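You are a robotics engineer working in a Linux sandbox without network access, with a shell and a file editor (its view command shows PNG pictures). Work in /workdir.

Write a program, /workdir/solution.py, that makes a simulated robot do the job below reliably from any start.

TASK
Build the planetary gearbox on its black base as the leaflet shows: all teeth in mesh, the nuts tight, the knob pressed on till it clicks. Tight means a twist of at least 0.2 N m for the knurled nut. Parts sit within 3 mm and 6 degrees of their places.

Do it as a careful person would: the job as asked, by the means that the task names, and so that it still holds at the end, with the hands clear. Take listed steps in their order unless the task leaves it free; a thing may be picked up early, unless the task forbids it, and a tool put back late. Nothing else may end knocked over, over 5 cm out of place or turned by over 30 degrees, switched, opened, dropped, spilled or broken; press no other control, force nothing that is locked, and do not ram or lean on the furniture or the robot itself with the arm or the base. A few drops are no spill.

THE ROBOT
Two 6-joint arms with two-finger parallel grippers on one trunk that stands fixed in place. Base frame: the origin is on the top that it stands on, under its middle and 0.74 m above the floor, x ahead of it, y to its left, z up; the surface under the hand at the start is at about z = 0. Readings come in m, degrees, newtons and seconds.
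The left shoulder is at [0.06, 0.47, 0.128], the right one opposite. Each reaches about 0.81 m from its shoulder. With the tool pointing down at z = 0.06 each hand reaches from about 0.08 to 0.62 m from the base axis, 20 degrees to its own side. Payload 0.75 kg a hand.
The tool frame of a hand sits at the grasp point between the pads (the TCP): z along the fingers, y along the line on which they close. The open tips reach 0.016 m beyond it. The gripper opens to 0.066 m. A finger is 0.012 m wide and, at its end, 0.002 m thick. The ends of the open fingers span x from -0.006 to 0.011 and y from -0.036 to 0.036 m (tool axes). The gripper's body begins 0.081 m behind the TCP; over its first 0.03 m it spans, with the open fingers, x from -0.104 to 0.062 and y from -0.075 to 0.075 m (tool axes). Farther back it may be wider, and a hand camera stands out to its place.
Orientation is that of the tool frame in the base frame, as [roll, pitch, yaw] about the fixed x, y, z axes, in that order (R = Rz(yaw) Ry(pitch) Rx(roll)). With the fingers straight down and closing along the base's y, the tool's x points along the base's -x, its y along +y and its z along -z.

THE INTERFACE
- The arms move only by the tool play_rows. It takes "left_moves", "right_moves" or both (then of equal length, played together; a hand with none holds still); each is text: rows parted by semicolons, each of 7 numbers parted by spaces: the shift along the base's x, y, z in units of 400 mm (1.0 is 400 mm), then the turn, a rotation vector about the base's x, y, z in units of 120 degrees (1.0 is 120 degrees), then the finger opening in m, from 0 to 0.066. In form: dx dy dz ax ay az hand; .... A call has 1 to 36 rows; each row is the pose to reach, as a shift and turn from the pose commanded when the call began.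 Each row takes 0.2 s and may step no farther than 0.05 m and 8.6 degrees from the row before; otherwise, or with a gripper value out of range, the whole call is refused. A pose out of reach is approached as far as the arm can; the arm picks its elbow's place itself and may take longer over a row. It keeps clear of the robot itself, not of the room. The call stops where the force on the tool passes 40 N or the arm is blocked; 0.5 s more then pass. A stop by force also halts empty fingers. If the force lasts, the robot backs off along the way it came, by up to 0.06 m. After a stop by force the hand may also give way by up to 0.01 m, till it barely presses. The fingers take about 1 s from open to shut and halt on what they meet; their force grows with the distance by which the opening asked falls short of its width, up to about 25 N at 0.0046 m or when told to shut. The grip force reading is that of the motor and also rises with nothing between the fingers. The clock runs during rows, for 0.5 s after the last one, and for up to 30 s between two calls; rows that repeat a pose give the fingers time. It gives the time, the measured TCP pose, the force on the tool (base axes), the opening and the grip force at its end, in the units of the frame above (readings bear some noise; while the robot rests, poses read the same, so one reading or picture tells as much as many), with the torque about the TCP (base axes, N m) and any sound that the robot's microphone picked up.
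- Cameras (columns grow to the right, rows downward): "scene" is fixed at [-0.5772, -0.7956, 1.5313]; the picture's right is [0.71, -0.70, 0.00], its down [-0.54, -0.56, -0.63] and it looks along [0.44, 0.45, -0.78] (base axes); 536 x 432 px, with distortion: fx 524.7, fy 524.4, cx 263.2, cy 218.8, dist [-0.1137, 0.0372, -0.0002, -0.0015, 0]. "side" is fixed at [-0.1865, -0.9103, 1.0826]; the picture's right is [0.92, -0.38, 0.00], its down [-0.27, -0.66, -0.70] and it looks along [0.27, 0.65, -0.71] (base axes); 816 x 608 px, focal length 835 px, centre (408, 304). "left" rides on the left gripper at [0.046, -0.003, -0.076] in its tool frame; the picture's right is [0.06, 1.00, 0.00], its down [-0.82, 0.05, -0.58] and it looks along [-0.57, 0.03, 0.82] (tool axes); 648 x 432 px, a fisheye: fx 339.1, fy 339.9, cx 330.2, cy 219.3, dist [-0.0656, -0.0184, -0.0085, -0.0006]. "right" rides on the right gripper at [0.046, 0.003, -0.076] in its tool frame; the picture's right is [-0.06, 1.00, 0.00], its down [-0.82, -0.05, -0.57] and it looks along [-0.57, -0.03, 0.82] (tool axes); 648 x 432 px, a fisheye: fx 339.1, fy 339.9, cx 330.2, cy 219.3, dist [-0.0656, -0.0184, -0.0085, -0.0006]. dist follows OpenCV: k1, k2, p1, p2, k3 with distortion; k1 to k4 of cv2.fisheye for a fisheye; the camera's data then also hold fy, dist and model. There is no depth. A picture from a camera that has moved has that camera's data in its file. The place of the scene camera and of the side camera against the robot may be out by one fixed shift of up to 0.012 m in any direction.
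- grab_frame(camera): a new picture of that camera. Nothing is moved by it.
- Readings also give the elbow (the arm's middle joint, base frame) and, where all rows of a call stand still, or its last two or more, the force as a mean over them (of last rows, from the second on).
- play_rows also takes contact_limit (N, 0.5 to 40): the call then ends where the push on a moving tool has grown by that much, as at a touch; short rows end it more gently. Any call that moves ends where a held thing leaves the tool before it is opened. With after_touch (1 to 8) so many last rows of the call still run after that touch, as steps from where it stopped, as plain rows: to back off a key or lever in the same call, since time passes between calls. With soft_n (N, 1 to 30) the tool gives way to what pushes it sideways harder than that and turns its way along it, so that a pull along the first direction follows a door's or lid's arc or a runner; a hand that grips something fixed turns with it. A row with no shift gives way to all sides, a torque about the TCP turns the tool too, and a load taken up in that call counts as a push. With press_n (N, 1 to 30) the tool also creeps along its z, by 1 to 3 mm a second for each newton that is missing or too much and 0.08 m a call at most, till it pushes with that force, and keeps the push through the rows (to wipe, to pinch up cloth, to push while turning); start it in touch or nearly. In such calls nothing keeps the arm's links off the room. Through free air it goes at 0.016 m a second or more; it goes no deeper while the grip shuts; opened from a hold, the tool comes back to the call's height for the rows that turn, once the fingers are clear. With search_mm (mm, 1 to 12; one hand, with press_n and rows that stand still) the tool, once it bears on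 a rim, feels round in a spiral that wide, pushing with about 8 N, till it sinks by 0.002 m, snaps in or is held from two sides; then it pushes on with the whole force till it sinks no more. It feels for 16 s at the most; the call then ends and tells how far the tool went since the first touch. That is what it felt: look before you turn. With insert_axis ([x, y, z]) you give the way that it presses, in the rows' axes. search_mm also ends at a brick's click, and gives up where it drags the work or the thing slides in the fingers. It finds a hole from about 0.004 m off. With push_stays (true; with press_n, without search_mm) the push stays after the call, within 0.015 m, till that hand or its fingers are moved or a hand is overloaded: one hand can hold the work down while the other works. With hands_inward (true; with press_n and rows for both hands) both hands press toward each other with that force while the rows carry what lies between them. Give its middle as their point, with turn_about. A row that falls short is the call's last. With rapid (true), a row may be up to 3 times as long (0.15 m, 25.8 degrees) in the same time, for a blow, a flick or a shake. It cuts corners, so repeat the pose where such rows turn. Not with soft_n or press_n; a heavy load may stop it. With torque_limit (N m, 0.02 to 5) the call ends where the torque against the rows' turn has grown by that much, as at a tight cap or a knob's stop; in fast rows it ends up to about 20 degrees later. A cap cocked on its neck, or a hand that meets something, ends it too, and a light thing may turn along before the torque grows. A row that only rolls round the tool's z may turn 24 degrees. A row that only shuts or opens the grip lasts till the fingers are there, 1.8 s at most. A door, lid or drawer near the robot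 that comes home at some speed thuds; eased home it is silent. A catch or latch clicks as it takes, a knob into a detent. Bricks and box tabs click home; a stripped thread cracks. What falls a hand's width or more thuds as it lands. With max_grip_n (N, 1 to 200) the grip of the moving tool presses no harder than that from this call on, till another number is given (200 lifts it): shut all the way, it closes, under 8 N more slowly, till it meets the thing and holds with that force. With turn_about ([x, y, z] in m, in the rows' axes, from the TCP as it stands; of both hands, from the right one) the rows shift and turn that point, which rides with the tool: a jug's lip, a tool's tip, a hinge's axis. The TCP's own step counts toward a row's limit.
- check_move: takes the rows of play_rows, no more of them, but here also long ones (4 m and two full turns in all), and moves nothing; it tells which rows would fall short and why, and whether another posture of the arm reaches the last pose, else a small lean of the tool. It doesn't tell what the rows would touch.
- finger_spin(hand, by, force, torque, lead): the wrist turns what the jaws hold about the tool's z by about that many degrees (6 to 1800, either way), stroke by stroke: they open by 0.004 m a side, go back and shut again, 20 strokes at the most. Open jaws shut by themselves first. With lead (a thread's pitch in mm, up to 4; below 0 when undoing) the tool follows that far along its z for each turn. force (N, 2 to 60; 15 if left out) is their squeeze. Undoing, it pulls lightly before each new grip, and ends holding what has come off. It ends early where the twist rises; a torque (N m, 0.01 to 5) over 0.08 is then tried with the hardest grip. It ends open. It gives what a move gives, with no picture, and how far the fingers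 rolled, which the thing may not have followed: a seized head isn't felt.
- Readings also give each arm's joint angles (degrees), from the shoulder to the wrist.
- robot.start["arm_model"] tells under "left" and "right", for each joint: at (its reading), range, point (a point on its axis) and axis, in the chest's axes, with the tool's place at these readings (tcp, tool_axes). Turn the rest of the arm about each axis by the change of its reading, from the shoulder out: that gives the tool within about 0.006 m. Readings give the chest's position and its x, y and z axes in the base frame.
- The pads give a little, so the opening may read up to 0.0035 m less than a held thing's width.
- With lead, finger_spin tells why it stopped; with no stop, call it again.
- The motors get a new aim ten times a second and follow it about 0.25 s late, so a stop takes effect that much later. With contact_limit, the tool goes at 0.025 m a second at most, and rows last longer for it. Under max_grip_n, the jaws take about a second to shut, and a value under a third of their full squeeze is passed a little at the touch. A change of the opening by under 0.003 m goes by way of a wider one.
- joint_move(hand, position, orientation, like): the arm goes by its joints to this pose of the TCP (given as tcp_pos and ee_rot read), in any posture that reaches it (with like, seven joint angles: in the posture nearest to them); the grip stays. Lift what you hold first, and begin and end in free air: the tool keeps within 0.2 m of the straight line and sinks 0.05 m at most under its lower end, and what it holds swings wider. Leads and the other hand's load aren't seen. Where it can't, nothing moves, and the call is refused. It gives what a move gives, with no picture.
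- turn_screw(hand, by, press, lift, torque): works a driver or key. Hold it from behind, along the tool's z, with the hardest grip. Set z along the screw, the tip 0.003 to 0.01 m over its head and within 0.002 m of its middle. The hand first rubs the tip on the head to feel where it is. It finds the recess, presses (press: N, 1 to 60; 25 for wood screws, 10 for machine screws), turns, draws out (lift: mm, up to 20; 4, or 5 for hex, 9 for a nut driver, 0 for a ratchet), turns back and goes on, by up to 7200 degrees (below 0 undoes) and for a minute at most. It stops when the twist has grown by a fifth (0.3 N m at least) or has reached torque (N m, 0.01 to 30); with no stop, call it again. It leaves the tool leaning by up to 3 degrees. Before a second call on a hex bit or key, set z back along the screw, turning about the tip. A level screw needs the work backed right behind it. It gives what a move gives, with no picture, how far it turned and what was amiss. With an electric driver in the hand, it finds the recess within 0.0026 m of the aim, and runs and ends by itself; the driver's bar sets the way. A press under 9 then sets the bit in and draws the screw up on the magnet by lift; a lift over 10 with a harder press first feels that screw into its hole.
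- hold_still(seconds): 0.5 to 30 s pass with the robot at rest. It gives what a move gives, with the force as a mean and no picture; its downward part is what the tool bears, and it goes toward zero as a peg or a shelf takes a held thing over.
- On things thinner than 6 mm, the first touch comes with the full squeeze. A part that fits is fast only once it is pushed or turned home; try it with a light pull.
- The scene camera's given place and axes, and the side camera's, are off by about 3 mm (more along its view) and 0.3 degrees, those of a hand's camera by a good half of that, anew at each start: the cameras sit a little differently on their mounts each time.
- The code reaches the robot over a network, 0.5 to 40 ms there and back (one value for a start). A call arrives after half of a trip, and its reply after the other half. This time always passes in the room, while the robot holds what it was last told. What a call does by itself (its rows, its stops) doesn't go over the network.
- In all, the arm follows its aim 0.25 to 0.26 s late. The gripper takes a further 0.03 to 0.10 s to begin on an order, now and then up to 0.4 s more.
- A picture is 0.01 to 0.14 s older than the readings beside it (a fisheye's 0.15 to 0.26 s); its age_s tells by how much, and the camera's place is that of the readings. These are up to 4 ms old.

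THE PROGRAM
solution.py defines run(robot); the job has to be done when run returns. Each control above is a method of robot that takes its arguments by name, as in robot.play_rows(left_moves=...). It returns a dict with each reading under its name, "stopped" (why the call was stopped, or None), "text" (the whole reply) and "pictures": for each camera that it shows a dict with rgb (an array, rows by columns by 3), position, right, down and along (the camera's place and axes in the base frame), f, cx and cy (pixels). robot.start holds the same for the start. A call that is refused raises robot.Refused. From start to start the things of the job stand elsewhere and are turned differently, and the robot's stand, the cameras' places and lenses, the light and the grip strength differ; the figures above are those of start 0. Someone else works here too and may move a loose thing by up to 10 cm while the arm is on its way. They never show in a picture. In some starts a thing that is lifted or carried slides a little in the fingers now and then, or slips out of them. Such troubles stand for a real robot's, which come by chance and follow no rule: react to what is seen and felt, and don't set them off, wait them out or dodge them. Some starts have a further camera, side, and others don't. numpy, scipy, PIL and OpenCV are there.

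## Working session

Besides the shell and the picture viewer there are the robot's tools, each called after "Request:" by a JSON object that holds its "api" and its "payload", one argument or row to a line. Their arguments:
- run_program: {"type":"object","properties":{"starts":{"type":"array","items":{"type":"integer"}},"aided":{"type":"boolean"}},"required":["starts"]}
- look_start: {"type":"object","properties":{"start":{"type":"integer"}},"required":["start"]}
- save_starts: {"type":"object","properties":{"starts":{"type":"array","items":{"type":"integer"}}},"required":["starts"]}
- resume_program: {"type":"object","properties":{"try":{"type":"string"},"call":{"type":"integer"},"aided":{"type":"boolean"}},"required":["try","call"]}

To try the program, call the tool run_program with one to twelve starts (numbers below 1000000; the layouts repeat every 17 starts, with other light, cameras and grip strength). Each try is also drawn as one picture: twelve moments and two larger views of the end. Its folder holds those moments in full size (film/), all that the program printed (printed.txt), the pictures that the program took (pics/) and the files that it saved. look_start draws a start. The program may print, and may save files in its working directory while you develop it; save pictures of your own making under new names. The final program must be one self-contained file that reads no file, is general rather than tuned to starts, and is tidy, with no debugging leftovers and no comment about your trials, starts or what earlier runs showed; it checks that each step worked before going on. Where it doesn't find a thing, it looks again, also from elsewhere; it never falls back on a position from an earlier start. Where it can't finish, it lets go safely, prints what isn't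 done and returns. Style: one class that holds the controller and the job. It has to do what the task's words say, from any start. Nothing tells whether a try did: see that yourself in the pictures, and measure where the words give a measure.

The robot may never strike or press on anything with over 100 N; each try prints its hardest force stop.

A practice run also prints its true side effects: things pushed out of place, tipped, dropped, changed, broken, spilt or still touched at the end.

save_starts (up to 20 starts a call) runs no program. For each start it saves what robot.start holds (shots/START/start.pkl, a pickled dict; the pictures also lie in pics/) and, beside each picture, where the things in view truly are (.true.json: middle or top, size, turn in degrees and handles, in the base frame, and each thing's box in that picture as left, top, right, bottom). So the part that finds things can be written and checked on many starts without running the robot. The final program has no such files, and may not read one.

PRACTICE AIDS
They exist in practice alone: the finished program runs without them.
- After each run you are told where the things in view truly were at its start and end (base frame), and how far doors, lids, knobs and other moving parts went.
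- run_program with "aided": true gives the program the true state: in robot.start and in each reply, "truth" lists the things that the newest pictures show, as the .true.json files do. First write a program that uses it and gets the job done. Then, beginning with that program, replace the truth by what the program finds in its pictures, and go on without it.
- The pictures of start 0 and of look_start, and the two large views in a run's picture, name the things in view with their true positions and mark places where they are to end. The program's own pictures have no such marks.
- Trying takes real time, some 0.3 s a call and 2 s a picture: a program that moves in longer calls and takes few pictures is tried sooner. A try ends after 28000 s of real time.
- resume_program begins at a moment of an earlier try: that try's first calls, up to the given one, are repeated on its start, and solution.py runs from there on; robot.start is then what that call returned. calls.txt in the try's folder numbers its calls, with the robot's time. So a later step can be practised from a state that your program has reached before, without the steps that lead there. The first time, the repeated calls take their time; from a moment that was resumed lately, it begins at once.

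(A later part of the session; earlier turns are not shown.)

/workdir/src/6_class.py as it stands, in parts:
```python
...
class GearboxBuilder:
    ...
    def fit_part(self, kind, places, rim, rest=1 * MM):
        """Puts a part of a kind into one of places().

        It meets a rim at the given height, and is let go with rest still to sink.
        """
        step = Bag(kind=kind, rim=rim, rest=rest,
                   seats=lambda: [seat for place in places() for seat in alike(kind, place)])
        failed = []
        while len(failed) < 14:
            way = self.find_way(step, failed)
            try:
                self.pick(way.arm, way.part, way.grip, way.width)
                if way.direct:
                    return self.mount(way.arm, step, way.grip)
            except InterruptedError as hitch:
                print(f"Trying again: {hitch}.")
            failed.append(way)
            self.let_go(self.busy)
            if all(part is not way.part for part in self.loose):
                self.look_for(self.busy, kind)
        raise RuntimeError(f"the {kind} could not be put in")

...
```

View /tmp/m.png

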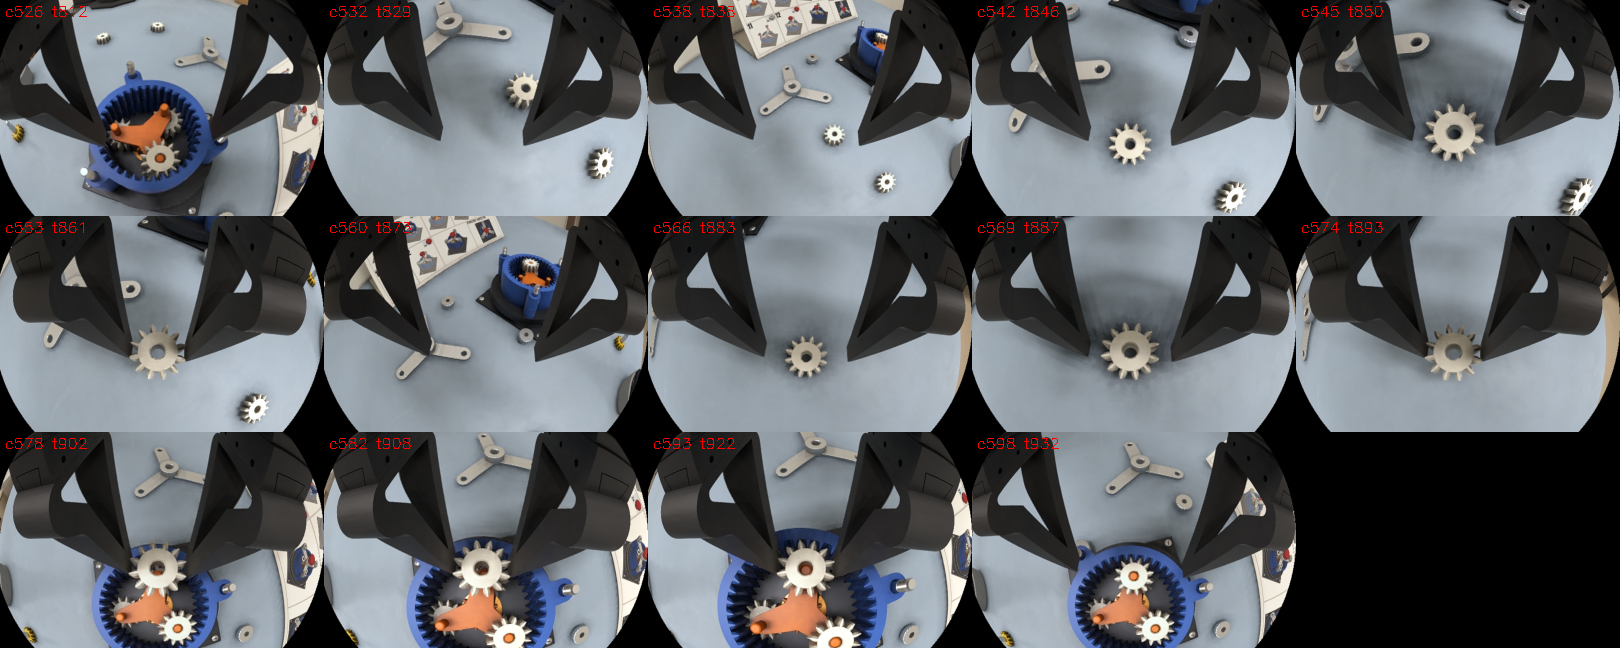

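```bash
cd /workdir && for r in 027 030 033; do for d in runs/${r}_start*; do echo "$d: $(grep -v '^built' $d/printed.txt 2>/dev/null| sed 's/Trying again: //' | tr '\n' ' ' | cut -c1-330)"; done; done
```

```text
runs/027_start100: The gearbox is built. 
runs/027_start101: the bush sits badly in the fingers. the bush is not where it was. the bush is not where it was. the bush does not go in. the cover does not go in. The gearbox is built. 
runs/027_start102: the ring is not between the fingers. the ring is not where it was. the ring is not where it was. the ring is not where it was. the ring is not where it was. the ring is not where it was. the ring is not where it was. the ring is not where it was. the ring is not where it was. the ring is not where it was. the ring is not where i
runs/027_start103: the planet is not where it was. The gearbox is built. 
runs/027_start108: The gearbox is built. 
runs/027_start111: the ring is not where it was. The gearbox is built. 
runs/027_start112: the ring is not where it was. The gearbox is built. 
runs/027_start113: The gearbox is built. 
runs/027_start114: The gearbox is built. 
runs/027_start116: the bush does not go in. the planet is not where it was. The gearbox is built. 
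runs/030_start104: The gearbox is built. 
runs/030_start105: the planet is not where it was. The gearbox is built. 
runs/030_start106: the nut has moved. the nut is not between the fingers. the nut has moved. the nut has moved. The gearbox is built. 
runs/030_start107: the bush does not go in. the nut is not between the fingers. The gearbox is built. 
runs/030_start109: the ring is not where it was. the nut does not go in. The gearbox is built. 
runs/030_start110: Stopped: a nut does not come tight. Not fitted: nut, knob. 
runs/030_start115: the nut does not go in. The gearbox is built. 
runs/030_start119: The gearbox is built. 
runs/030_start120: The gearbox is built. 
runs/030_start125: The gearbox is built. 
runs/033_start117: 
runs/033_start118: the bush does not go in. the bush is not between the fingers. the bush sits badly in the fingers. the planet is not where it was. the planet is not between the fingers. Stopped: no planet is to be found within reach. Not fitted: planet, sun, cover, nut, nut, nut, knob. 
runs/033_start121: the bush sits badly in the fingers. 
runs/033_start122: The gearbox is built. 
runs/033_start123: the ring is not where it was. the nut does not go in. the nut does not go in. the nut does not go in. the nut does not go in. the nut does not go in. The gearbox is built. 
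runs/033_start124: the bush does not go in. The gearbox is built. 
runs/033_start126: the sun does not go in. The gearbox is built. 
runs/033_start127: 
runs/033_start128: the bush does not go in. The gearbox is built. 
runs/033_start129: the planet is not where it was. The gearbox is built. 
runs/033_start130: The gearbox is built. 
runs/033_start131: the bush sits badly in the fingers. the planet does not go in. the middle carrier is not between the fingers. The gearbox is built. 
```

```bash
cd /workdir && for s in 124 128 131; do echo == $s; awk '/fit_part .* bush/{f=1} /fit_part .* output/{f=0} f{print}' runs/033_start$s/dev.txt | cut -c1-170 | head -42; done
```

```text
== 124
 fit_part t=62 c=54 bush
  =plan left cost 77 from [273.3 157.2] lean 16 q [-55   7 124  -2  31   6] tilt0 True
  pick t=62 c=54 left bush
   =sight_loose #1 q0.57/384 [1.0 -0.1 1.1]r[0.0 0.0 -2.0] z1.1 tilt0
   =sight_loose #2 q0.50/393 [-0.3 0.0 0.9]r[0.0 0.0 2.1] z2.0 tilt0
   =settle[5] [0.7 -0.7 0.8]r[-0.2 -0.2 -0.0]
   =fingers[1] 30.0 -> 39.1 30.1N [0.5 0.2 -0.0]
   =sight_held #3 q0.48/305 [-0.4 0.1 0.0]r[-0.0 -0.2 0.0] gap 39.1
  =carry_over[1] [-58  41  41  -8  80  32]
  insert t=96 c=72 left bush
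   =sight_held #4 q0.51/323 [0.3 -0.1 -0.7]r[0.1 0.4 -0.0] gap 39.1
   =sight_stack #4 q0.63/622 [2.3 1.7 2.2]r[-0.0 -0.1 -0.0] part [-1.4 -1.6 126.6] tilt 1.2
   =sight_held #5 q0.50/317 [0.1 -0.0 -0.8]r[-0.5 0.5 0.1] gap 39.1
   =sight_stack #5 q0.63/747 [0.3 -0.5 0.7]r[0.1 0.1 -0.3] part [-0.5 0.6 39.0] tilt 0.8
   lower t=102 c=77 left
    . [-0.2 0.2 16.0] p [0.0 0.0 0.0] F [1.9 -3.0 3.3]
    . [-0.2 -0.0 13.2] p [-0.1 0.3 -2.4] F [3.2 -5.9 13.2]
    . [-0.6 0.7 11.7] p [0.7 -0.5 -2.1] F [7.1 -11.6 6.6]
    . [-0.6 1.1 6.8] p [0.1 -0.1 -2.7] F [-3.0 6.6 9.2]
    . [-0.6 1.1 6.7] p [0.0 -0.0 0.1] F [1.2 -0.8 10.7]
   =sight_held #6 q0.52/333 [-0.5 0.1 -0.0]r[-1.2 -7.4 0.1] gap 39.3
   =sight_stack #6 q0.66/686 [-0.1 0.3 -0.4]r[-0.1 0.1 -0.1] part [-0.1 -1.5 23.3] tilt 7.5
  =insert[12] True
  inspect t=118 c=87 left bush
   =sight_stack #7 q0.58/916 [-0.3 -0.1 -0.1]r[0.3 -0.2 0.5]
   =sight_seated[2] #7 q0.71/362 [0.1 -0.4 8.9]r[4.5 0.2 -0.5]
  =inspect[2] #7 q0.71/362 [0.1 -0.4 8.9]r[4.5 0.2 -0.5]
  =settle[7] [-1.0 -0.1 0.1]r[0.0 0.3 -0.0]
  =fingers[1] 30.0 -> 39.2 30.3N [0.5 0.1 0.3]
  insert t=137 c=100 left bush
   =sight_held #8 q0.51/327 [-0.7 0.3 2.1]r[-2.5 -2.4 0.3] gap 39.2
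   =sight_stack #8 q0.63/714 [0.1 0.1 0.1]r[-0.2 0.1 -0.3] part [0.1 -1.5 23.7] tilt 7.5
   =sight_held #9 q0.56/355 [0.3 -0.1 0.4]r[-0.2 -9.9 0.0] gap 39.2
   =sight_stack #9 q0.60/718 [0.1 -0.1 0.0]r[0.1 0.1 -0.0] part [-1.0 -3.2 40.3] tilt 10.1
   !!INT insert 143.2 the bush does not go in
  let_go t=143 c=106 left
   =open_place [559.1 407.1 29.0] lean 4 q [-7 33 80  0 62  0]
  =look_for[3] bu co kn mi nu nu nu ou pl pl pl pl pl pl ri ri su
  =plan left cost 77 from [559.1 408.3] lean 16 q [-5 26 94 -3 43 11] tilt0 True
  pick t=169 c=118 left bush
   =sight_loose #11 q0.59/386 [-0.1 0.2 1.4]r[0.0 0.0 -0.6] z1.3 tilt0
   =sight_loose #12 q0.50/385 [-0.4 0.3 1.3]r[0.0 0.0 4.3] z2.6 tilt0
== 128
 fit_part t=65 c=54 bush
  =plan right cost 3 from [163.8 -50.7] lean 0 q [74 25 94  0 59  0] tilt0 True
  pick t=65 c=54 right bush
   =sight_loose #1 q0.72/427 [0.2 -4.8 -1.0]r[0.0 -0.0 -0.1] z-1.1 tilt0
   =sight_loose #2 q0.64/443 [0.4 -0.4 0.7]r[0.0 0.0 1.2] z-0.4 tilt0
   =settle[6] [-0.2 -0.3 0.1]r[0.0 -0.1 -0.0]
   =fingers[1] 30.0 -> 39.3 19.9N [-1.0 0.8 0.4]
   =sight_held #3 q0.71/419 [-0.1 -0.1 1.7]r[0.8 -1.9 0.0] gap 39.3
  =carry_over[1] [54 35 52  1 92 24]
  insert t=96 c=74 right bush
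   =sight_held #4 q0.65/381 [0.1 -0.1 -0.2]r[-0.0 0.1 -0.0] gap 39.3
   =sight_stack #4 q0.63/665 [-1.0 1.4 1.2]r[-0.0 0.1 0.1] part [-0.1 0.1 118.4] tilt 0.7
   =sight_held #5 q0.68/397 [0.4 0.0 -1.4]r[-0.1 1.1 0.0] gap 39.3
   =sight_stack #5 q0.67/989 [0.2 -1.5 0.0]r[0.0 -0.0 -0.3] part [0.3 0.8 44.9] tilt 0.7
   lower t=102 c=79 right
    . [1.8 0.5 21.7] p [-1.8 -0.4 -2.7] F [8.2 10.1 1.6]
    . [-0.2 0.2 16.8] p [-0.2 -0.3 0.4] F [8.8 11.7 0.6]
    . [0.1 -0.4 12.8] p [-0.3 -0.1 -0.7] F [-1.3 -2.7 6.3]
    . [1.8 0.4 11.1] p [-1.3 -0.0 -1.7] F [2.5 -0.5 7.3]
    . [3.0 0.8 8.9] p [-3.0 -0.3 -2.6] F [7.9 5.0 8.1]
    . [3.0 1.0 8.5] p [-3.9 -0.7 -5.9] F [7.0 7.1 11.9]
    . [3.1 1.0 8.4] p [-5.1 -1.2 -8.8] F [-3.0 -8.4 8.4]
    . [2.3 0.5 8.0] p [-7.4 -0.1 -1.5] F [11.0 9.5 2.6]
    . [1.6 -0.0 6.4] p [-6.6 0.6 -2.7] F [12.4 10.4 9.4]
    . [1.7 -0.2 6.3] p [-6.1 0.9 -3.9] F [7.8 5.1 9.1]
    . [1.5 -0.5 5.9] p [-4.6 0.9 -4.7] F [10.2 10.6 13.1]
    . [1.5 -0.3 5.7] p [-0.3 0.0 -0.0] F [4.6 6.0 11.5]
   =sight_held #6 q0.58/361 [-0.8 0.2 -5.1]r[-2.5 18.6 0.3] gap 38.9
   =sight_stack #6 q0.78/743 [0.2 -0.5 0.2]r[0.0 0.0 -0.1] part [-2.4 -1.1 27.3] tilt 18.3
   =sight_held #7 q0.65/404 [-1.4 0.1 0.5]r[-0.2 -10.1 0.0] gap 38.9
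   =sight_stack #7 q0.74/767 [0.2 0.7 -0.6]r[0.0 -0.0 0.1] part [-1.8 -0.7 29.7] tilt 9.0
   =sight_held #8 q0.62/384 [-0.8 -0.1 1.3]r[0.2 -1.2 -0.0] gap 38.9
   =sight_stack #8 q0.61/857 [-0.4 -0.4 -0.5]r[0.1 0.0 0.0] part [0.9 0.9 39.7] tilt 1.1
   lower t=129 c=99 right
    . [-3.0 1.3 21.4] p [2.0 -2.1 -4.5] F [3.3 5.8 2.2]
    . [-0.4 -1.8 18.2] p [0.8 1.2 0.2] F [-7.6 -11.5 -0.5]
    . [1.1 0.1 16.7] p [-0.3 0.5 -1.4] F [-1.0 -2.7 1.6]
    . [1.0 0.3 14.5] p [-0.6 0.1 -0.4] F [-3.0 -5.9 5.8]
    . [0.6 -0.7 12.1] p [-1.4 0.5 -2.2] F [1.9 1.2 9.2]
    . [0.7 -0.7 12.1] p [-1.8 1.4 -4.7] F [-10.8 -18.8 7.3]
    . [0.8 -0.5 12.0] p [-2.9 2.9 -4.2] F [-4.3 -8.7 12.6]
    . [1.0 -0.4 11.8] p [-2.7 2.5 -0.7] F [-0.5 -3.2 3.3]
== 131
 fit_part t=63 c=54 bush
  =plan right cost 68 from [278.0 73.3] lean 8 q [ 66  49  51   3  71 -23] tilt0 True
  pick t=63 c=54 right bush
   =sight_loose #1 q0.71/446 [-1.6 1.9 0.3]r[-0.0 0.0 -0.3] z0.3 tilt0
   =sight_loose #2 q0.57/444 [-0.1 -0.6 1.1]r[0.0 0.0 -4.2] z1.4 tilt0
   =settle[4] [-0.1 0.8 0.7]r[0.2 -0.4 -0.0]
   =fingers[1] 30.0 -> 39.1 24.0N [-0.1 -0.4 2.1]
   =sight_held #3 q0.62/411 [-0.5 0.1 2.1]r[0.5 -0.5 -0.0] gap 39.1
  !!INT carry_over 99.8 the bush sits badly in the fingers
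  let_go t=100 c=73 right
   =open_place [253.1 -503.0 28.9] lean 8 q [ -9 -19 152   0  38   0]
  =look_for[3] bu co kn mi nu nu nu ou pl pl pl pl pl pl ri ri su
  =plan right cost 3 from [252.3 -503.9] lean 0 q [-10 -13 147   0  45   5] tilt0 True
  pick t=125 c=84 right bush
   =sight_loose #5 q0.72/432 [0.4 0.1 0.2]r[0.0 -0.0 -0.4] z-0.0 tilt0
   =sight_loose #6 q0.63/454 [0.2 -0.1 0.8]r[0.0 0.0 -4.4] z0.8 tilt0
   =settle[4] [-0.9 0.4 -1.0]r[0.2 0.3 -0.1]
   =fingers[1] 30.0 -> 38.8 24.8N [0.6 -0.5 -0.0]
   =sight_held #7 q0.74/440 [0.7 -0.1 0.9]r[0.2 -1.5 -0.0] gap 38.8
  =carry_over[1] [55 32 58  0 89 25]
  insert t=151 c=100 right bush
   =sight_held #8 q0.62/366 [0.0 -0.0 0.0]r[-0.0 0.1 -0.0] gap 38.8
   =sight_stack #8 q0.68/730 [-1.2 0.1 1.2]r[0.1 0.2 -0.1] part [-1.4 0.2 117.3] tilt 0.8
   =sight_held #9 q0.71/412 [0.3 -0.0 -1.0]r[-0.1 0.6 0.0] gap 38.8
   =sight_stack #9 q0.75/942 [0.4 0.3 0.1]r[-0.0 -0.0 0.0] part [-1.5 0.8 37.4] tilt 1.2
   lower t=157 c=105 right
    . [0.4 -0.6 13.1] p [-0.0 -0.0 5.4] F [7.6 12.8 1.7]
    . [0.4 -0.1 9.5] p [-0.3 0.1 5.9] F [10.4 13.5 -0.1]
    . [0.4 0.3 6.2] p [-1.0 -0.8 2.0] F [6.9 9.9 1.1]
    . [0.4 0.3 5.9] p [-0.1 0.1 0.0] F [2.6 3.4 -0.1]
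   =sight_held #10 q0.70/412 [-0.1 0.0 0.1]r[-0.0 0.0 -0.0] gap 38.8
   =sight_stack #10 q0.78/746 [0.2 0.2 0.0]r[0.0 -0.1 0.0] part [0.3 0.1 21.8] tilt 0.1
  =insert[11] True
  inspect t=171 c=114 right bush
   =sight_stack #11 q0.75/1297 [-0.3 -0.5 -0.1]r[-0.2 0.0 -0.1]
   =sight_seated[2] #11 q0.85/297 [0.0 0.1 -0.4]r[0.2 -0.9 0.4]
  =inspect[2] #11 q0.85/297 [0.0 0.1 -0.4]r[0.2 -0.9 0.4]
```

```bash
cd /workdir && awk '/fit_part .* nut/{f=1} f{print}' runs/033_start123/dev.txt | grep -v "^    \. " | cut -c1-170 | grep -n -B14 -A3 "does not go in" | head -130
```

```text
155-    =sight_seated[2] #131 q0.63/143 [-0.1 0.0 -1.0]r[-0.0 -0.7 -0.5]
156-   =inspect[2] #131 q0.63/143 [-0.1 0.0 -1.0]r[-0.0 -0.7 -0.5]
157- fit_part t=1485 c=901 nut
158-  =plan left cost 17 from [430.4 53.8] lean -24 q [-38  50  52 -24  80 -78] tilt0 True
159-  pick t=1485 c=901 left nut
160-   =sight_loose q- [0.9 0.6 -0.4]r[-0.0 0.0 -0.0] z-0.4 tilt0
161-   =sight_loose q- [-0.2 -0.1 -0.8]r[0.0 0.0 -0.0] z-1.2 tilt0
162-   =settle[3] [-0.4 0.8 -0.8]r[0.5 0.0 -0.2]
163-   =fingers[1] 16.0 -> 24.4 28.6N [0.3 -0.1 0.3]
164-   =sight_held #134 q0.62/195 [-0.2 0.0 0.1]r[0.0 0.0 0.0] gap 24.4
165-  =carry_over[1] [ -52   46   35   -9   77 -155]
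166-  insert t=1509 c=916 left nut
167-   =sight_held #135 q0.62/170 [0.2 0.1 1.6]r[-0.7 6.9 -0.1] gap 24.3
168-   =sight_stack #135 q0.55/1086 [0.7 0.3 0.0]r[-0.3 -0.2 -0.1] part [64.9 -3.6 124.1] tilt 4.9
169:   !!INT insert 1509.9 the nut does not go in
170-  let_go t=1510 c=918 left
171-   =open_place [29.5 261.2 19.8] lean -17 q [-97   0 136   0  60   0]
172-  =look_for[3] kn
173-  =hunt[61] kn nu
174-  =plan left cost 14 from [31.5 270.5] lean -24 q [-94   5 132  -2  66  -3] tilt0 True
175-  pick t=1621 c=993 left nut
176-   =sight_loose q- [-0.4 -6.9 -0.4]r[0.0 -0.0 -0.0] z-0.4 tilt0
177-   =sight_loose q- [-0.1 0.5 -0.8]r[0.0 0.0 -0.0] z-1.2 tilt0
178-   =settle [-0.2 0.0 -0.1]r[-0.3 0.0 0.1]
179-   =fingers[1] 16.0 -> 23.0 32.2N [0.0 0.3 -0.3]
180-   =sight_held #159 q0.53/159 [-0.5 0.1 -0.3]r[0.0 0.1 0.3] gap 23.0
181-  =carry_over[2] [ -53   45   37   -7   75 -158]
182-  insert t=1657 c=1012 left nut
183-   =sight_held #160 q0.61/162 [0.4 0.1 1.1]r[-0.9 7.9 -0.0] gap 23.0
184-   =sight_stack #160 q0.58/1042 [-0.1 -0.0 0.3]r[0.2 0.0 -0.2] part [63.4 -9.6 122.0] tilt 6.5
185:   !!INT insert 1658.3 the nut does not go in
186-  let_go t=1658 c=1014 left
187-   =open_place [29.6 262.2 19.9] lean -16 q [-97  -1 137   0  59   0]
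188-  =look_for[3] kn
189-  =hunt[61] kn nu
190-  =plan left cost 14 from [31.1 272.5] lean -24 q [-104    4  133    6   65   11] tilt0 True
191-  pick t=1770 c=1089 left nut
192-   =sight_loose q- [-0.0 -6.4 -0.4]r[-0.0 0.0 -0.0] z-0.4 tilt0
193-   =sight_loose q- [-0.3 0.3 -1.2]r[0.0 0.0 -0.0] z-1.6 tilt0
194-   =settle[6] [-1.0 -0.3 -0.0]r[0.1 -0.0 0.1]
195-   =fingers[1] 16.0 -> 24.9 29.5N [-0.3 -0.6 -0.2]
196-   =sight_held #184 q0.57/157 [-0.9 0.4 3.7]r[-0.3 -1.2 -0.1] gap 24.9
197-  =carry_over[3] [ -53   43   42   -7   71 -158]
198-  insert t=1814 c=1111 left nut
199-   =sight_held #185 q0.61/175 [1.5 -0.2 -2.1]r[-0.8 11.7 -0.0] gap 24.9
200-   =sight_stack #185 q0.57/988 [-0.1 0.1 -0.2]r[-0.0 -0.0 0.0] part [60.4 -13.5 127.6] tilt 10.4
201:   !!INT insert 1814.9 the nut does not go in
202-  let_go t=1815 c=1113 left
203-   =open_place [29.3 260.1 20.8] lean -14 q [-97  -2 138   0  57   0]
204-  =look_for[3] kn
205-  =hunt[61] kn nu
206-  =plan left cost 14 from [30.6 270.4] lean -24 q [-85   3 134 -11  64 -18] tilt0 True
207-  pick t=1923 c=1187 left nut
208-   =sight_loose q- [0.5 -5.3 -0.3]r[0.0 0.0 -0.0] z-0.4 tilt0
209-   =sight_loose q- [-0.3 0.4 -0.6]r[0.0 0.0 -0.0] z-1.0 tilt0
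210-   =settle[5] [-0.4 -0.6 0.9]r[0.1 0.3 -0.0]
211-   =fingers[1] 16.0 -> 24.7 28.6N [0.1 -0.5 0.2]
212-   =sight_held #209 q0.57/176 [0.2 0.1 0.2]r[0.0 -0.2 0.2] gap 24.7
213-  =carry_over[2] [ -53   45   38   -7   74 -156]
214-  insert t=1961 c=1209 left nut
215-   =sight_held #210 q0.61/167 [-0.2 0.2 1.7]r[-1.0 6.7 -0.1] gap 24.7
216-   =sight_stack #210 q0.57/1052 [0.1 0.0 0.1]r[0.0 0.1 -0.1] part [65.5 -9.1 121.5] tilt 5.3
217:   !!INT insert 1962.7 the nut does not go in
218-  let_go t=1963 c=1211 left
219-   =open_place [29.4 260.9 21.6] lean -18 q [-97   0 135   0  61   0]
220-  =look_for[3] kn
221-  =hunt[61] kn nu
222-  =plan left cost 15 from [31.0 275.4] lean -24 q [-113    0  138   16   61   26] tilt0 True
223-  pick t=2074 c=1286 left nut
224-   =sight_loose q- [-0.6 -7.6 -0.4]r[-0.0 -0.0 -0.0] z-0.4 tilt0
225-   =sight_loose q- [0.1 0.3 -1.0]r[0.0 0.0 -0.0] z-1.4 tilt0
226-   =settle[4] [-0.4 -0.6 -0.0]r[-0.0 0.1 -0.0]
227-   =fingers[1] 16.0 -> 22.9 33.0N [-0.1 -0.7 0.1]
228-   =sight_held #234 q0.61/167 [-1.1 0.2 3.4]r[-0.0 -1.7 -0.0] gap 22.9
229-  =carry_over[3] [ -53   42   43   -7   70 -158]
230-  insert t=2120 c=1309 left nut
231-   =sight_held #235 q0.63/173 [1.2 -0.1 -1.5]r[-1.1 10.7 0.0] gap 22.9
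232-   =sight_stack #235 q0.57/968 [-0.4 -0.1 -0.3]r[0.0 -0.0 0.1] part [61.2 -12.9 124.8] tilt 9.4
233:   !!INT insert 2121.7 the nut does not go in
234-  let_go t=2122 c=1311 left
235-   =open_place [29.3 260.5 21.0] lean -15 q [-97  -1 137   0  59   0]
236-  =look_for[3] kn
```

```bash
cd /workdir && cat src/2_models.py src/5_clearance.py
```

```text
# ---------------------------------------------------------------- the parts' drawings (mm)

def circle(radius, count=40, at=(0, 0)):
    return unit(np.arange(count) * 2 * pi / count) * radius / np.cos(pi / count) + at


def arc(radius, first, last, count, at=(0, 0)):
    return unit(np.linspace(first, last, count)) * radius + at


def between(a, b, count):
    return np.linspace(a, b, count + 1)[1:-1]


def around(piece, count):
    return np.vstack([np.asarray(piece) @ rot_z(2 * pi * k / count)[:2, :2].T
                      for k in range(count)])


def spider(reach, radius, notch, count):
    """Three arms with round ends."""
    corner = unit(pi / 3) * notch
    away = corner - [reach, 0]
    angle = np.arctan2(away[1], away[0]) - np.arccos(radius / norm(away))
    end = arc(radius, -angle, angle, 11, (reach, 0))
    return around(np.vstack([[corner * [1, -1]], between(corner * [1, -1], end[0], count), end,
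                             between(end[-1], corner, count)]), 3)


def lugged_circle(radius, reach, lug):
    angle = np.arcsin(lug / radius)
    end, wall = arc(lug, -pi / 2, pi / 2, 11, (reach, 0)), arc(radius, angle, 2 * pi / 3 - angle, 34)
    return around(np.vstack([between(wall[0] * [1, -1], end[0], 2), end,
                             between(end[-1], wall[0], 2), wall]), 3)


def wall(heights, loops, trust=1.0):
    """A side surface through level loops, from foot to top; trust weighs its edges in a fit."""
    return Bag(corners=np.array([np.c_[loop, np.full(len(loop), z)]
                                 for z, loop in zip(heights, loops)]), trust=trust)


def plate(foot, top, outline, trust=1.0):
    return wall((foot, top), (outline, outline), trust)


def drum(foot, top, radius, bevels=(0, 0), at=(0, 0), trust=1.0):
    profile = sorted({(foot, radius - bevels[0]), (foot + abs(bevels[0]), radius),
                      (top - abs(bevels[1]), radius), (top, radius - bevels[1])})
    return wall([z for z, _ in profile],
                [circle(r, 16 + int(1.4 * radius), at) for _, r in profile], trust)


def bore(foot, top, radius, bevel=0, at=(0, 0), trust=1.0):
    return Bag(corners=drum(foot, top, radius, (-bevel, -bevel), at).corners[:, ::-1], trust=trust)


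def teeth(foot, top, flank, count, trust=1.0, roof=1.35):
    """A piece for each tooth; flank lists radii and half widths, and both ends are roofed."""
    outline = np.vstack([np.array(flank) * [1, -1], flank[::-1]])
    loops = np.array([outline * [1, width] for width in (0.15, 1, 1, 0.15)])
    return [[wall((foot, foot + roof, top - roof, top), loops @ rot_z(yaw)[:2, :2].T, trust)]
            for yaw in np.arange(count) * 2 * pi / count]


def edge_samples(side):
    """Rows of point, span and the normals of the two faces, along the convex edges of a wall."""
    here, after = side.corners, np.roll(side.corners, -1, 1)
    faces = np.cross(after[:-1] - here[1:], after[1:] - here[:-1])
    faces /= norm(faces, axis=2)[..., None]
    up = 0 * faces[:1] + [0, 0, 1]
    rows = [*np.dstack([(here + after) / 2, after - here, np.r_[faces, up], np.r_[-up, faces]])]
    for low, high, face in zip(here, here[1:], faces):
        count = max(1, int((high - low)[0, 2] / 3 + 0.77))
        rows += [np.c_[low + (high - low) * (k + 0.5) / count, (high - low) / count,
                       np.roll(face, 1, 0), face] for k in range(count)]
    rows = np.vstack(rows)
    rows[:, 3:6] *= side.trust
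    return rows[(np.cross(rows[:, 6:9], rows[:, 9:]) * rows[:, 3:6]).sum(1) > 1e-4]


def solid(*pieces, cell=0.25):
    """Edge samples and height maps of a set of pieces, each an outer wall and those of its holes."""
    corners = np.vstack([piece[0].corners.reshape(-1, 3) for piece in pieces])
    radius = norm(corners[:, :2], axis=1).max()
    half = int(radius / cell) + 3
    low = np.full((2 * half + 1,) * 2, 9, "f4")
    high = -low
    for outer, *holes in pieces:
        for loop in np.vstack(np.linspace(outer.corners[:-1], outer.corners[1:], 3)):
            loops = [loop] + [hole.corners[1] for hole in holes]
            loops = [np.round((each[:, :2] / cell + half) * 16).astype("i4") for each in loops]
            inside = np.nonzero(cv2.fillPoly(np.zeros(low.shape, "u1"), loops, 1, shift=4) > 0)
            low[inside] = np.minimum(low[inside], loop[0, 2] * MM)
            high[inside] = np.maximum(high[inside], loop[0, 2] * MM)
    rows = np.vstack([edge_samples(side) for piece in pieces for side in piece])
    length = norm(rows[:, 3:6], axis=1)
    return Bag(point=rows[:, :3] * MM, tangent=rows[:, 3:6] / length[:, None], length=length * MM,
               normal=rows[:, 6:9], other_normal=rows[:, 9:], radius=radius * MM,
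               height=corners[:, 2].max() * MM, low=low, high=high, half=half, cell=cell * MM)


STUDS, PINS = around([(65, 0)], 3), around([(30, 0)], 3)
TOOTH = [(11.5, 2.03), (14.5, 2.02), (17, 0.75)]
RING_TOOTH = [(43.15, 1.05), (45.5, 1.85), (48.3, 3.8)]

SHAPES = {
    "base": solid(
        [plate(0, 5.8, around(np.linspace([74.7, -74.7], [74.7, 74.7], 31)[:-1], 4), 0.8)],
        [drum(5.8, 16, 40, trust=0)],
        [drum(16, 30, 74.85), bore(16, 30, 16.47)],
        *[[drum(5.8, 8.8, 4.8, at=at, trust=0.7)] for at in around([(66, 66)], 4)],
        *[[drum(30, 99.9, 3.75, (0, 1.5), at)] for at in STUDS], cell=0.4),
    "bush": solid(
        [drum(0, 14, 16.1, (1, 0)), bore(0, 16, 10.25, 0.4)],
        [drum(14, 16, 20), bore(14, 16, 10.6, trust=0)]),
    "output carrier": solid(
        [drum(0, 14.6, 9.9, (1, 0))],
        [plate(14.6, 19.5, spider(30, 7.85, 12.9, 8))],
        *[[drum(19.5, 34.8, 3.8, (0, 0.8), at)] for at in PINS]),
    "middle carrier": solid(
        [drum(0, 19, 11.7, trust=0.5)], *teeth(0, 19, TOOTH, 12),
        [plate(19, 23, spider(30, 7.85, 12.9, 8))],
        *[[drum(23, 38.3, 3.8, (0, 0.8), at)] for at in PINS]),
    "ring": solid(
        [plate(0, 24, lugged_circle(56.03, 65, 9.4)), bore(0, 24, 48.3),
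         *[bore(0, 24, 4.45, at=at) for at in STUDS]],
        *teeth(0, 24, RING_TOOTH, 36, trust=0.4)),
    "planet": solid(
        [drum(0, 16, 11.7), bore(0, 16, 4.13, 0.4)], *teeth(0, 16, TOOTH, 12)),
    "sun": solid(
        [drum(0, 16, 11.7)], *teeth(0, 16, TOOTH, 12),
        [drum(16, 40, 5.9)], [drum(40, 51.3, 4.4)]),
    "cover": solid(
        [plate(0, 6, spider(65, 11, 12.75, 16)), bore(0, 6, 6.3),
         *[bore(0, 6, 4.43, at=at) for at in STUDS]],
        [drum(6, 18, 15.9), bore(6, 18, 6.3)]),
    "nut": solid(
        [drum(0, 7, 8.2, trust=0.6), bore(0, 7, 5, trust=0)],
        [drum(6, 15.5, 13, trust=0.3), bore(0, 16, 4.06)],
        [wall((14, 15.5), (circle(6, 34), circle(13, 34)), 0.25), bore(14, 15, 5, trust=0)]),
    "knob": solid(
        [drum(0, 18, 11.3)], [drum(18, 30, 21.6, (1, 1.1))], [drum(29, 30, 20.6, trust=0.6)]),
}


# period: the turn (degrees) after which a part looks the same; hue: its range against the
# table's colour, None for white and steel; patch: the outer and inner radius (mm) that it fills.
LOOKS = {
    "ring": Bag(period=120, hue=(-170, -115), patch=(57, 42)),
    "output carrier": Bag(period=120, hue=(85, 145), patch=(20, 0)),
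    "middle carrier": Bag(period=120, hue=(21, 44), patch=(20, 0)),
    "bush": Bag(period=0, hue=(27, 52), patch=(20, 0)),
    "sun": Bag(period=30, hue=(42, 68), patch=(16, 0)),
    "knob": Bag(period=0, hue=(-20, 20), patch=(22, 0)),
    "cover": Bag(period=120, hue=None, patch=(14, 0)),
    "planet": Bag(period=30, hue=None, patch=(14, 0)),
    "nut": Bag(period=0, hue=None, patch=(14, 0)),
}


def is_wide(kind):
    return SHAPES[kind].radius > 25 * MM


def turns_of(kind, step):
    """Turns about the part's axis, step degrees apart, that cover all its looks."""
    period = LOOKS[kind].period or 1
    return [upright(yaw=yaw) for yaw in rad(wrap(np.arange(0, period, step), period))]


# How each part is pinched: the fingertips' middle (radius, angles round the axis and height; the
# fingers close along that radius), the width between them and their room on the way in (mm).
GRIPS = {
    "bush": Bag(radius=0, angles=[0], height=10.5, width=40, room=24),
    "output carrier": Bag(radius=11.6, angles=[0], height=15.5, width=52.5, room=13.5),
    "middle carrier": Bag(radius=11.6, angles=[0], height=19, width=52.5, room=13.5),
    "ring": Bag(radius=49.5, angles=range(25, 100, 10), height=15, width=13.3, room=18),
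    "planet": Bag(radius=0, angles=[15], height=10, width=33, room=18),
    "sun": Bag(radius=0, angles=[0], height=21, width=11.5, room=22),
    "cover": Bag(radius=0, angles=range(0, 120, 15), height=10.5, width=31.8, room=18),
    "nut": Bag(radius=0, angles=[0], height=5.5, width=26, room=18),
    "knob": Bag(radius=0, angles=[0], height=20, width=41, room=21),
}


def opening_for(part, width):
    """How far the fingers open to take a loose part; on the gearbox there is little room."""
    return min(OPEN, (width + (9 if part.perched else GRIPS[part.kind].room)) * MM)


def grip_pose(kind, angle, side, lean):
    """The tool's pose in the frame of a part that it grips."""
    grip = GRIPS[kind]
    tips = np.r_[unit(angle) * grip.radius, grip.height] * MM
    return tool_pose(tips, angle + side * pi / 2, lean) @ pose(position=-TIP)


# How a part that falls over comes to lie: its tilts (degrees), and the point (x, z) and the
# width (mm) at which it is then pinched along the axis of that tilt.
FALLS = {
    "bush": Bag(tilts=(73, 180), pinch=(0, 13), width=32),
    "output carrier": Bag(tilts=(46, 105, 180), pinch=(-29, 17), width=16),
    "middle carrier": Bag(tilts=(71, 105, 180), pinch=(-29, 21), width=16),
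    "planet": Bag(tilts=(90,), pinch=(0, 9), width=33),
    "sun": Bag(tilts=(90, 109), pinch=(0, 30), width=11.5),
    "nut": Bag(tilts=(50, 90, 180), pinch=(0, 10.5), width=26),
    "knob": Bag(tilts=(60, 90, 180), pinch=(0, 24), width=41),
}


def half_period(kind):
    return upright(yaw=rad(LOOKS[kind].period / 2))


def righting_grip(kind, heading, lean):
    """The tool's pose in the frame of a fallen part that it grips."""
    x, z = FALLS[kind].pinch
    return (inverse(half_period(kind)) @ tool_pose((x * MM, 0, z * MM), heading, lean)
            @ pose(position=-PINCH))


# The tool's pose in the frame of a planet that stands on edge and is pinched across its faces.
FACE_GRIP = pose(rot_y(-pi / 2) @ rot_z(-pi / 2), (8 * MM, 0, 8 * MM)) @ pose(position=-TIP)


def middle_of(kind, frame):
    return carry(frame, (0, 0, SHAPES[kind].height / 2))


def foot_of(kind, frame):
    """The point under a part's middle, at the height of its lowest edge."""
    return np.r_[middle_of(kind, frame)[:2], carry(frame, SHAPES[kind].point)[:, 2].min()]


def resting_poses(kind):
    """The ways in which a part can rest with its foot at the origin, the upright one first."""
    fallen = [pose(rot_y(rad(tilt))) @ half_period(kind)
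              for tilt in (FALLS[kind].tilts if kind in FALLS else ())]
    return [np.eye(4)] + [pose(position=-foot_of(kind, frame)) @ frame for frame in fallen]


def alike(kind, frame):
    """The poses in which a part is no different from the part at this pose."""
    frames = [frame]
    if kind == "planet" and tilt_of(frame) > 0.1:
        frames.append(frame @ pose(rot_y(pi), (0, 0, SHAPES[kind].height)))
    return [each @ upright(yaw=yaw) for each in frames
            for yaw in rad(np.arange(0, 360, LOOKS[kind].period or 15))]


# ---------------------------------------------------------------- keeping clear of things

MARGINS = ((0, 400), (1, 60), (2, 20), (4, 6), (8, 2))  # cells of room, and the cost of less
DETOUR, BLOCKED = 170, 300  # costs of putting a part down on the way, and of no way at all


def obstacle_maps(heights, bodies):
    """Height maps of the room and the bodies in it, grown by each of the margins."""
    heights = heights.copy()
    for kind, frame in bodies:
        shape = SHAPES[kind]
        rows, columns = 3 * np.array(np.nonzero(shape.high[::3, ::3] > 0))
        flat = (np.c_[columns, rows] - shape.half) * shape.cell
        for share in 0, 0.5, 1:
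            z = share * shape.high[rows, columns] + (1 - share) * shape.low[rows, columns]
            points = carry(frame, np.c_[flat, z])
            x, y = np.clip(cells_of(points).round(), 0, np.array(heights.T.shape) - 1).astype(int).T
            np.maximum.at(heights, (y, x), points[:, 2].astype("f4"))
    return [cv2.dilate(heights, cv2.getStructuringElement(cv2.MORPH_ELLIPSE, (2 * cells + 1,) * 2))
            + 0.6 * cells * CELL for cells, _ in MARGINS]


def crowding(maps, points):
    """The cost of points being near obstacles; over BLOCKED where they are in one."""
    cells, z = cells_of(points), points[:, 2]
    cost = 400 * (z.min() < MM)
    for heights, (_, price) in zip(maps[::-1], MARGINS[::-1]):
        if not (z < lookup(heights, cells)).any():
            break
        cost += price
    return cost


def tip_crowding(bodies, points):
    """The cost of fingertips being within a few millimetres of the bodies."""
    reach = np.vstack([circle(radius * MM, 8) for radius in (1, 2.5, 4)])
    probes = (points[:, None] + np.c_[reach, np.zeros(len(reach))]).reshape(-1, 3)
    return 0.6 * sum(under_top(kind, frame, probes).sum() for kind, frame in bodies
                     if frame[2, 3] + SHAPES[kind].height > points[:, 2].min())


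def posture_cost(q):
    """The cost of a posture for fine work; over BLOCKED where the arm cannot take it."""
    margin = deg(joint_margin(q))
    stretch = max(0, 48 - deg(q[2]))
    flanks = np.array([(0, 42, -26), (0, -42, -26), (0, 28, -112), (0, -28, -112)]) * MM
    off_shoulder = min(norm(carry(forward(0, q), flanks)[:, :2], axis=1) / MM - [133, 133, 148, 148])
    return (1000 * (margin < 0) + 2 * max(0, 10 - margin) + 0.03 * stretch ** 2
            + 0.4 * max(0, 14 - off_shoulder) ** 2 + 1.5 * abs(q[5]) + 2 * abs(q[3]))
```

```bash
cd /workdir && cat dev/hooks.py | head -130; cat dev/show.py; cat dev/t_carry.py
```

```text
# ---- dev hooks
import time as _time, traceback as _tb, pickle as _pk, os as _os, copy as _copy
cv2.setNumThreads(1)
np.set_printoptions(suppress=True, linewidth=200, formatter={'float_kind': lambda x: '%.1f' % x})
_LOG = open('dev.txt', 'w', buffering=1); _os.makedirs('v', exist_ok=True)
_CUR = Bag(n=0, fits=[], depth=0, view=None, best={})
def _log(*a): print(' ' * _CUR.depth, *a, file=_LOG)
def _ls(s): return ' '.join(sorted(p.kind[:2] + ('' if tilt_of(p.pose) < .1 else '@%.0f' % deg(tilt_of(p.pose))) + ('?' if p.quality < .42 else '') for p in s.loose))
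def _p(T): return f'{T[:3,3]*1e3}r{deg(rot_log(T[:3,:3]))}'
def _tw(a, b): t = twist(a, b); return f'{t[:3]*1e3}r{deg(t[3:])}'
_refine0 = refine
def refine(view, bodies, frame, *a, **k):
    f = _refine0(view, bodies, frame, *a, **k); kind = bodies[0][0]
    if view is _CUR.view and f.quality > _CUR.best.get(kind, (0, 0, -1))[2]: _CUR.best[kind] = (kind, f.pose @ bodies[0][1], f.quality, f.support)
    return f
def _q(kind):
    b = _CUR.best.pop(kind, None)
    if b is None: return 'q-'
    _CUR.fits.append(b[:3]); _pk.dump(_CUR.fits, open(f'v/{_CUR.n:03d}f.pkl', 'wb'))
    return f'#{_CUR.n} q{b[2]:.2f}/{b[3]:.0f}'
class _Robot:
    def __init__(s, robot): s.r = robot; s.start = robot.start; s.Refused = robot.Refused; s.calls = 0
    def __getattr__(s, name):
        def f(**k):
            r = getattr(s.r, name)(**k); s.calls += 1
            x = [l for l in r['text'].split('\n') if l.strip() and not l.startswith(('t:', 'left_', 'right_', 'chest', 'left joints', 'right joints')) and 'stops so far' not in l]
            if name not in ('grab_frame', 'hold_still') and (x or r['stopped']) or 'heard' in r['text']: _log('!!', name, r.get('t'), ' | '.join(x).replace('; the commanded pose is now the measured one', '').replace(', approached as far as the arm can', '').replace(' (the readings are from after the stop)', ''))
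            return r
        return f
class Dev(GearboxBuilder):
    ctx = ''; goal = None
    def play(s, arm, aims, **o):
        r = super().play(arm, aims, **o)
        if s.ctx in ('lower',) and arm.held: _log('.', (carry(s.tool(arm), arm.held.pose[:3, 3]) - carry(s.goal, arm.held.pose[:3, 3])) * 1e3, 'p', s.push(arm) * 1e3, 'F', np.array(s.reading[arm.name + '_force']))
        return r
    def lower(s, arm, goal, *a, **k):
        s.goal = goal; return super().lower(arm, goal, *a, **k)
    def look(s, arm):
        shot = s.snap(arm); v = s.view_of(shot); _CUR.n += 1; _CUR.fits = []; _CUR.view = v; _CUR.best = {}
        pic = {**shot.picture, 'rgb': cv2.imencode('.png', shot.picture['rgb'])[1]}
        _pk.dump(dict(picture=pic, tool=v.tool, mount=arm.mount, opening=shot.opening, hand=arm.name, base=s.base, arm=arm, built=s.built, rotor=s.rotor, loose=s.loose, held=arm.held, truth=s.reading.get('truth')), open(f'v/{_CUR.n:03d}.pkl', 'wb'))
        s.check_grip(arm); return v
    def dump(s):
        _pk.dump({k: v for k, v in vars(s).items() if k not in ('robot', 'reading') and not callable(v)}, open(f'v/state{s.robot.calls:04d}.pkl', 'wb'))
def _wrap(name, after=lambda s, r, *a, **k: r, quiet=False, before=None):
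    f = getattr(Dev, name, None)
    if f is None: return
    def g(s, *a, **k):
        if not quiet: _log(f'{name} t={s.reading["t"]:.0f} c={s.robot.calls}', *[x if isinstance(x, str) else getattr(x, 'name', getattr(x, 'kind', '')) for x in a if isinstance(x, (str, Bag))])
        was = before(s, *a, **k) if before else None
        _CUR.depth += not quiet; c = s.robot.calls; old = s.ctx; s.ctx = name
        try: r = f(s, *a, **k)
        except (InterruptedError, RuntimeError) as e:
            if not hasattr(e, 'told'): _log('!!INT', name, s.reading['t'], e)
            e.told = 1; raise
        finally: _CUR.depth -= not quiet; s.ctx = old
        s.was = was; x = after(s, r, *a, **k)
        if x is not None: _log(f'={name}' + (f'[{s.robot.calls-c}]' if s.robot.calls > c else ''), x)
        return r
    setattr(Dev, name, g)
_wrap('get_bearings', lambda s, r: (_p(s.base), [str(deg(a.error)) for a in s.arms], _ls(s)))
_wrap('plan', lambda s, r, *a, **k: r and f'{r.arm.name} cost {r.cost:.0f} from {r.part.pose[:2,3]*1e3} lean {deg(np.arctan2(r.grip[2,0],-r.grip[2,2]))*-1:.0f} q {deg(backward(r.arm.shoulder, r.tool)).astype(int)} tilt{deg(tilt_of(r.part.pose)):.0f} {r.direct}', True)
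_wrap('settle', lambda s, r, arm, goal, ac, h, point=TIP, *a, **k: _tw(goal @ pose(position=point), s.tool(arm) @ pose(position=point)) if ac < 1.1 else None, True)
_wrap('sight_loose', lambda s, r, view, part, *a: f'{_q(part.kind)} {_tw(s.was, part.pose)} z{foot_of(part.kind, part.pose)[2]*1e3:.1f} tilt{deg(tilt_of(part.pose)):.0f}', True, lambda s, view, part, *a: part.pose.copy())
_wrap('sight_held', lambda s, r, arm, view: f'{_q(arm.held.kind)} {_p(pose(position=-PINCH)@arm.held.pose@inverse(s.was)@pose(position=PINCH))} gap {s.gap(arm)*1e3:.1f}', True, lambda s, arm, view: arm.held.pose.copy())
_wrap('sight_stack', lambda s, r, arm, view: f'{_q("base")} {_tw(s.was, arm.base)}' + (f' part {_p(inverse(arm.base)@view.tool@arm.held.pose)[:-1].split("r")[0]} tilt {deg(tilt_of(inverse(arm.base)@view.tool@arm.held.pose)):.1f}' if arm.held else ''), True, lambda s, arm, view: arm.base.copy())
_wrap('sight_rotor', lambda s, r, arm, view: f'{_q(s.rotor[0].kind)} {_p(s.rotor[0].pose)}', True)
_wrap('lower', lambda s, r, *a, **k: None)
_wrap('inspect', lambda s, r, arm, part, *a: f'#{_CUR.n} q{r.quality:.2f}/{r.support:.0f} {_p(r.pose)}')
_wrap('sight_seated', lambda s, r, arm, part, *a: f'{_q(part.kind)} {_p(r.pose)}', True)
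_wrap('fingers', lambda s, r, arm, o: f'{o*1e3:.1f} -> {s.gap(arm)*1e3:.1f} {s.reading[arm.name+"_grasp_force"]}N {(s.tool(arm) - s.was)[:3,3]*1e3}' if abs(min(o, OPEN) - s.gap(arm)) > .001 else None, True, lambda s, arm, o: s.tool(arm))
_wrap('pick'); _wrap('insert', lambda s, r, *a, **k: r is not None)
_wrap('fit_part', lambda *a, **k: None, False, lambda s, *a, **k: s.dump())
_wrap('let_go'); _wrap('open_place', lambda s, r, arm: f'{r[:3,3]*1e3} lean {deg(lean_for(arm.held.pose)):.0f} q {deg(backward(arm.shoulder, r)).astype(int)}', True); _wrap('carry_over', lambda s, r, arm, *a: deg(s.joints(arm)).astype(int), True); _wrap('hunt', lambda s, r, *a: _ls(s) if s.robot.calls > s.was else None, True, lambda s, *a: s.robot.calls)
_wrap('look_for', lambda s, r, *a: _ls(s), True)
def _main(d): d.work()
def run(robot):
    d = Dev(_Robot(robot)); t0 = _time.time()
    try: _main(d)
    except Exception: _log(_tb.format_exc()); print(_tb.format_exc()[-150:])
    finally: print('built', len(d.built), 'real %.0f cpu %.0f' % (_time.time() - t0, _time.process_time()))
def _truth(s, name, z=.03): return [(x['centre'], x['yaw'], x['tilt']) for x in s.reading.get('truth') or [] if name in x['name'] and x['centre'][2] > z]
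_wrap('roll', lambda s, r, arm, o, a, *x, **k: f'{deg(a):.0f} {r} {s.tool(arm)[:3,3]*1e3} ax{deg(s.tool(arm)[:2,2])} q5 {deg(s.joints(arm)[5]):.1f} gap {s.gap(arm)*1e3:.1f} T{s.reading[arm.name+"_wrist_torque"]} F{s.reading[arm.name+"_force"]} {_truth(s,"nut")}', True)
_wrap('look_on_gearbox', lambda s, r, kind: (f'#{_CUR.n}', [f'q{p.quality:.2f} {middle_of(kind, p.pose)*1e3} t{deg(tilt_of(p.pose)):.0f}' for p in s.loose if p.perched], _truth(s, kind.split()[0], .012)))
_wrap('screw'); _wrap('press')
def _resume(d, path):
    vars(d).update(_pk.loads(path))
# show.py run n1,n2.. [zoom|c(rop)] [cols]
exec(open('/workdir/dev/lib.py').read())
def load(run,n):
    d=Bag(**pickle.load(open(glob.glob(f'/workdir/runs/{run}/v/{n:03d}.pkl')[0],'rb'))); d.picture['rgb']=cv2.imdecode(d.picture['rgb'],1)
    d.view=make_view(d.picture,d.tool,d.mount,d.opening); f=glob.glob(f'/workdir/runs/{run}/v/{n:03d}f.pkl'); d.fits=pickle.load(open(f[0],'rb')) if f else []
    return d
if __name__=='__main__':
    ims=[];lab=[]; zoom=float(sys.argv[2]) if len(sys.argv)>2 else .8
    for spec in sys.argv[1].split():
        run,ns=spec.split(':'); run='%03d_start%s'%(int(run.split('/')[0]),run.split('/')[1])
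        for n in ns.split(','):
            d=load(run,abs(int(n))); best={}
            for k,T,q in sorted(d.fits,key=lambda f:f[2]): best[k]=T
            ims.append(overlay(d.view,list(best.items()) if int(n)>0 else [],zoom=zoom)); lab.append(run[9:]+':'+n)
    mont(ims,int(sys.argv[3]) if len(sys.argv)>3 else min(3,len(ims)),labels=lab)
import re,glob,numpy as np,sys
R=[]
for f in sorted(glob.glob('runs/0[1234][0-9]_*/dev.txt')):
    if int(f[5:8])<int(sys.argv[1]): continue
    sun=False; st=None; pl=None
    for l in open(f):
        m=re.match(r'\s*fit_part t=\S+ c=\S+ (.*)',l)
        if m:
            kind=m[1].strip(); H=125 if sun else 114
            if kind=='sun': sun=True
        m=re.search(r'=plan (\w+) .* q (\[.*?\])',l)
        if m: pl=m[1][0]+m[2]
        m=re.search(r'=settle\[(\d+)\]',l)
        if m: se=m[1]
        m=re.search(r'=carry_over\S* (.*)',l)
        if m: st=m[1]
        m=re.search(r'=sight_stack.* part \[(.*?)\] tilt (\S+)',l)
        if m and st: R.append((float(m[1].split()[2])-H,f[5:-8],kind,pl,se,st,m[2])); st=None
x=np.array([r[0] for r in R]); print(len(x),np.percentile(x,[0,1,5,25,50,75,95,100]))
for r in sorted(R)[:14]: print('%.1f'%r[0],*r[1:])
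for k in sorted({r[2] for r in R}): print(k,np.percentile([r[0] for r in R if r[2]==k],[0,10,50,90]).round(1))
exec(open('/workdir/dev/lib.py').read())
def Q(s): return rad(np.array(re.findall(r'-?\d+',s),float))
def reach(s): return norm(forward(0,Q(s))[:2,3])
d=np.array([reach(r[5])-reach(r[3]) for r in R]); 
for lo in np.arange(-.15,.45,.05):
    m=(d>=lo)&(d<lo+.05)
    if m.any(): print('%.2f'%lo,m.sum(),np.percentile(x[m],[0,10,50,90,100]).round(1))
```

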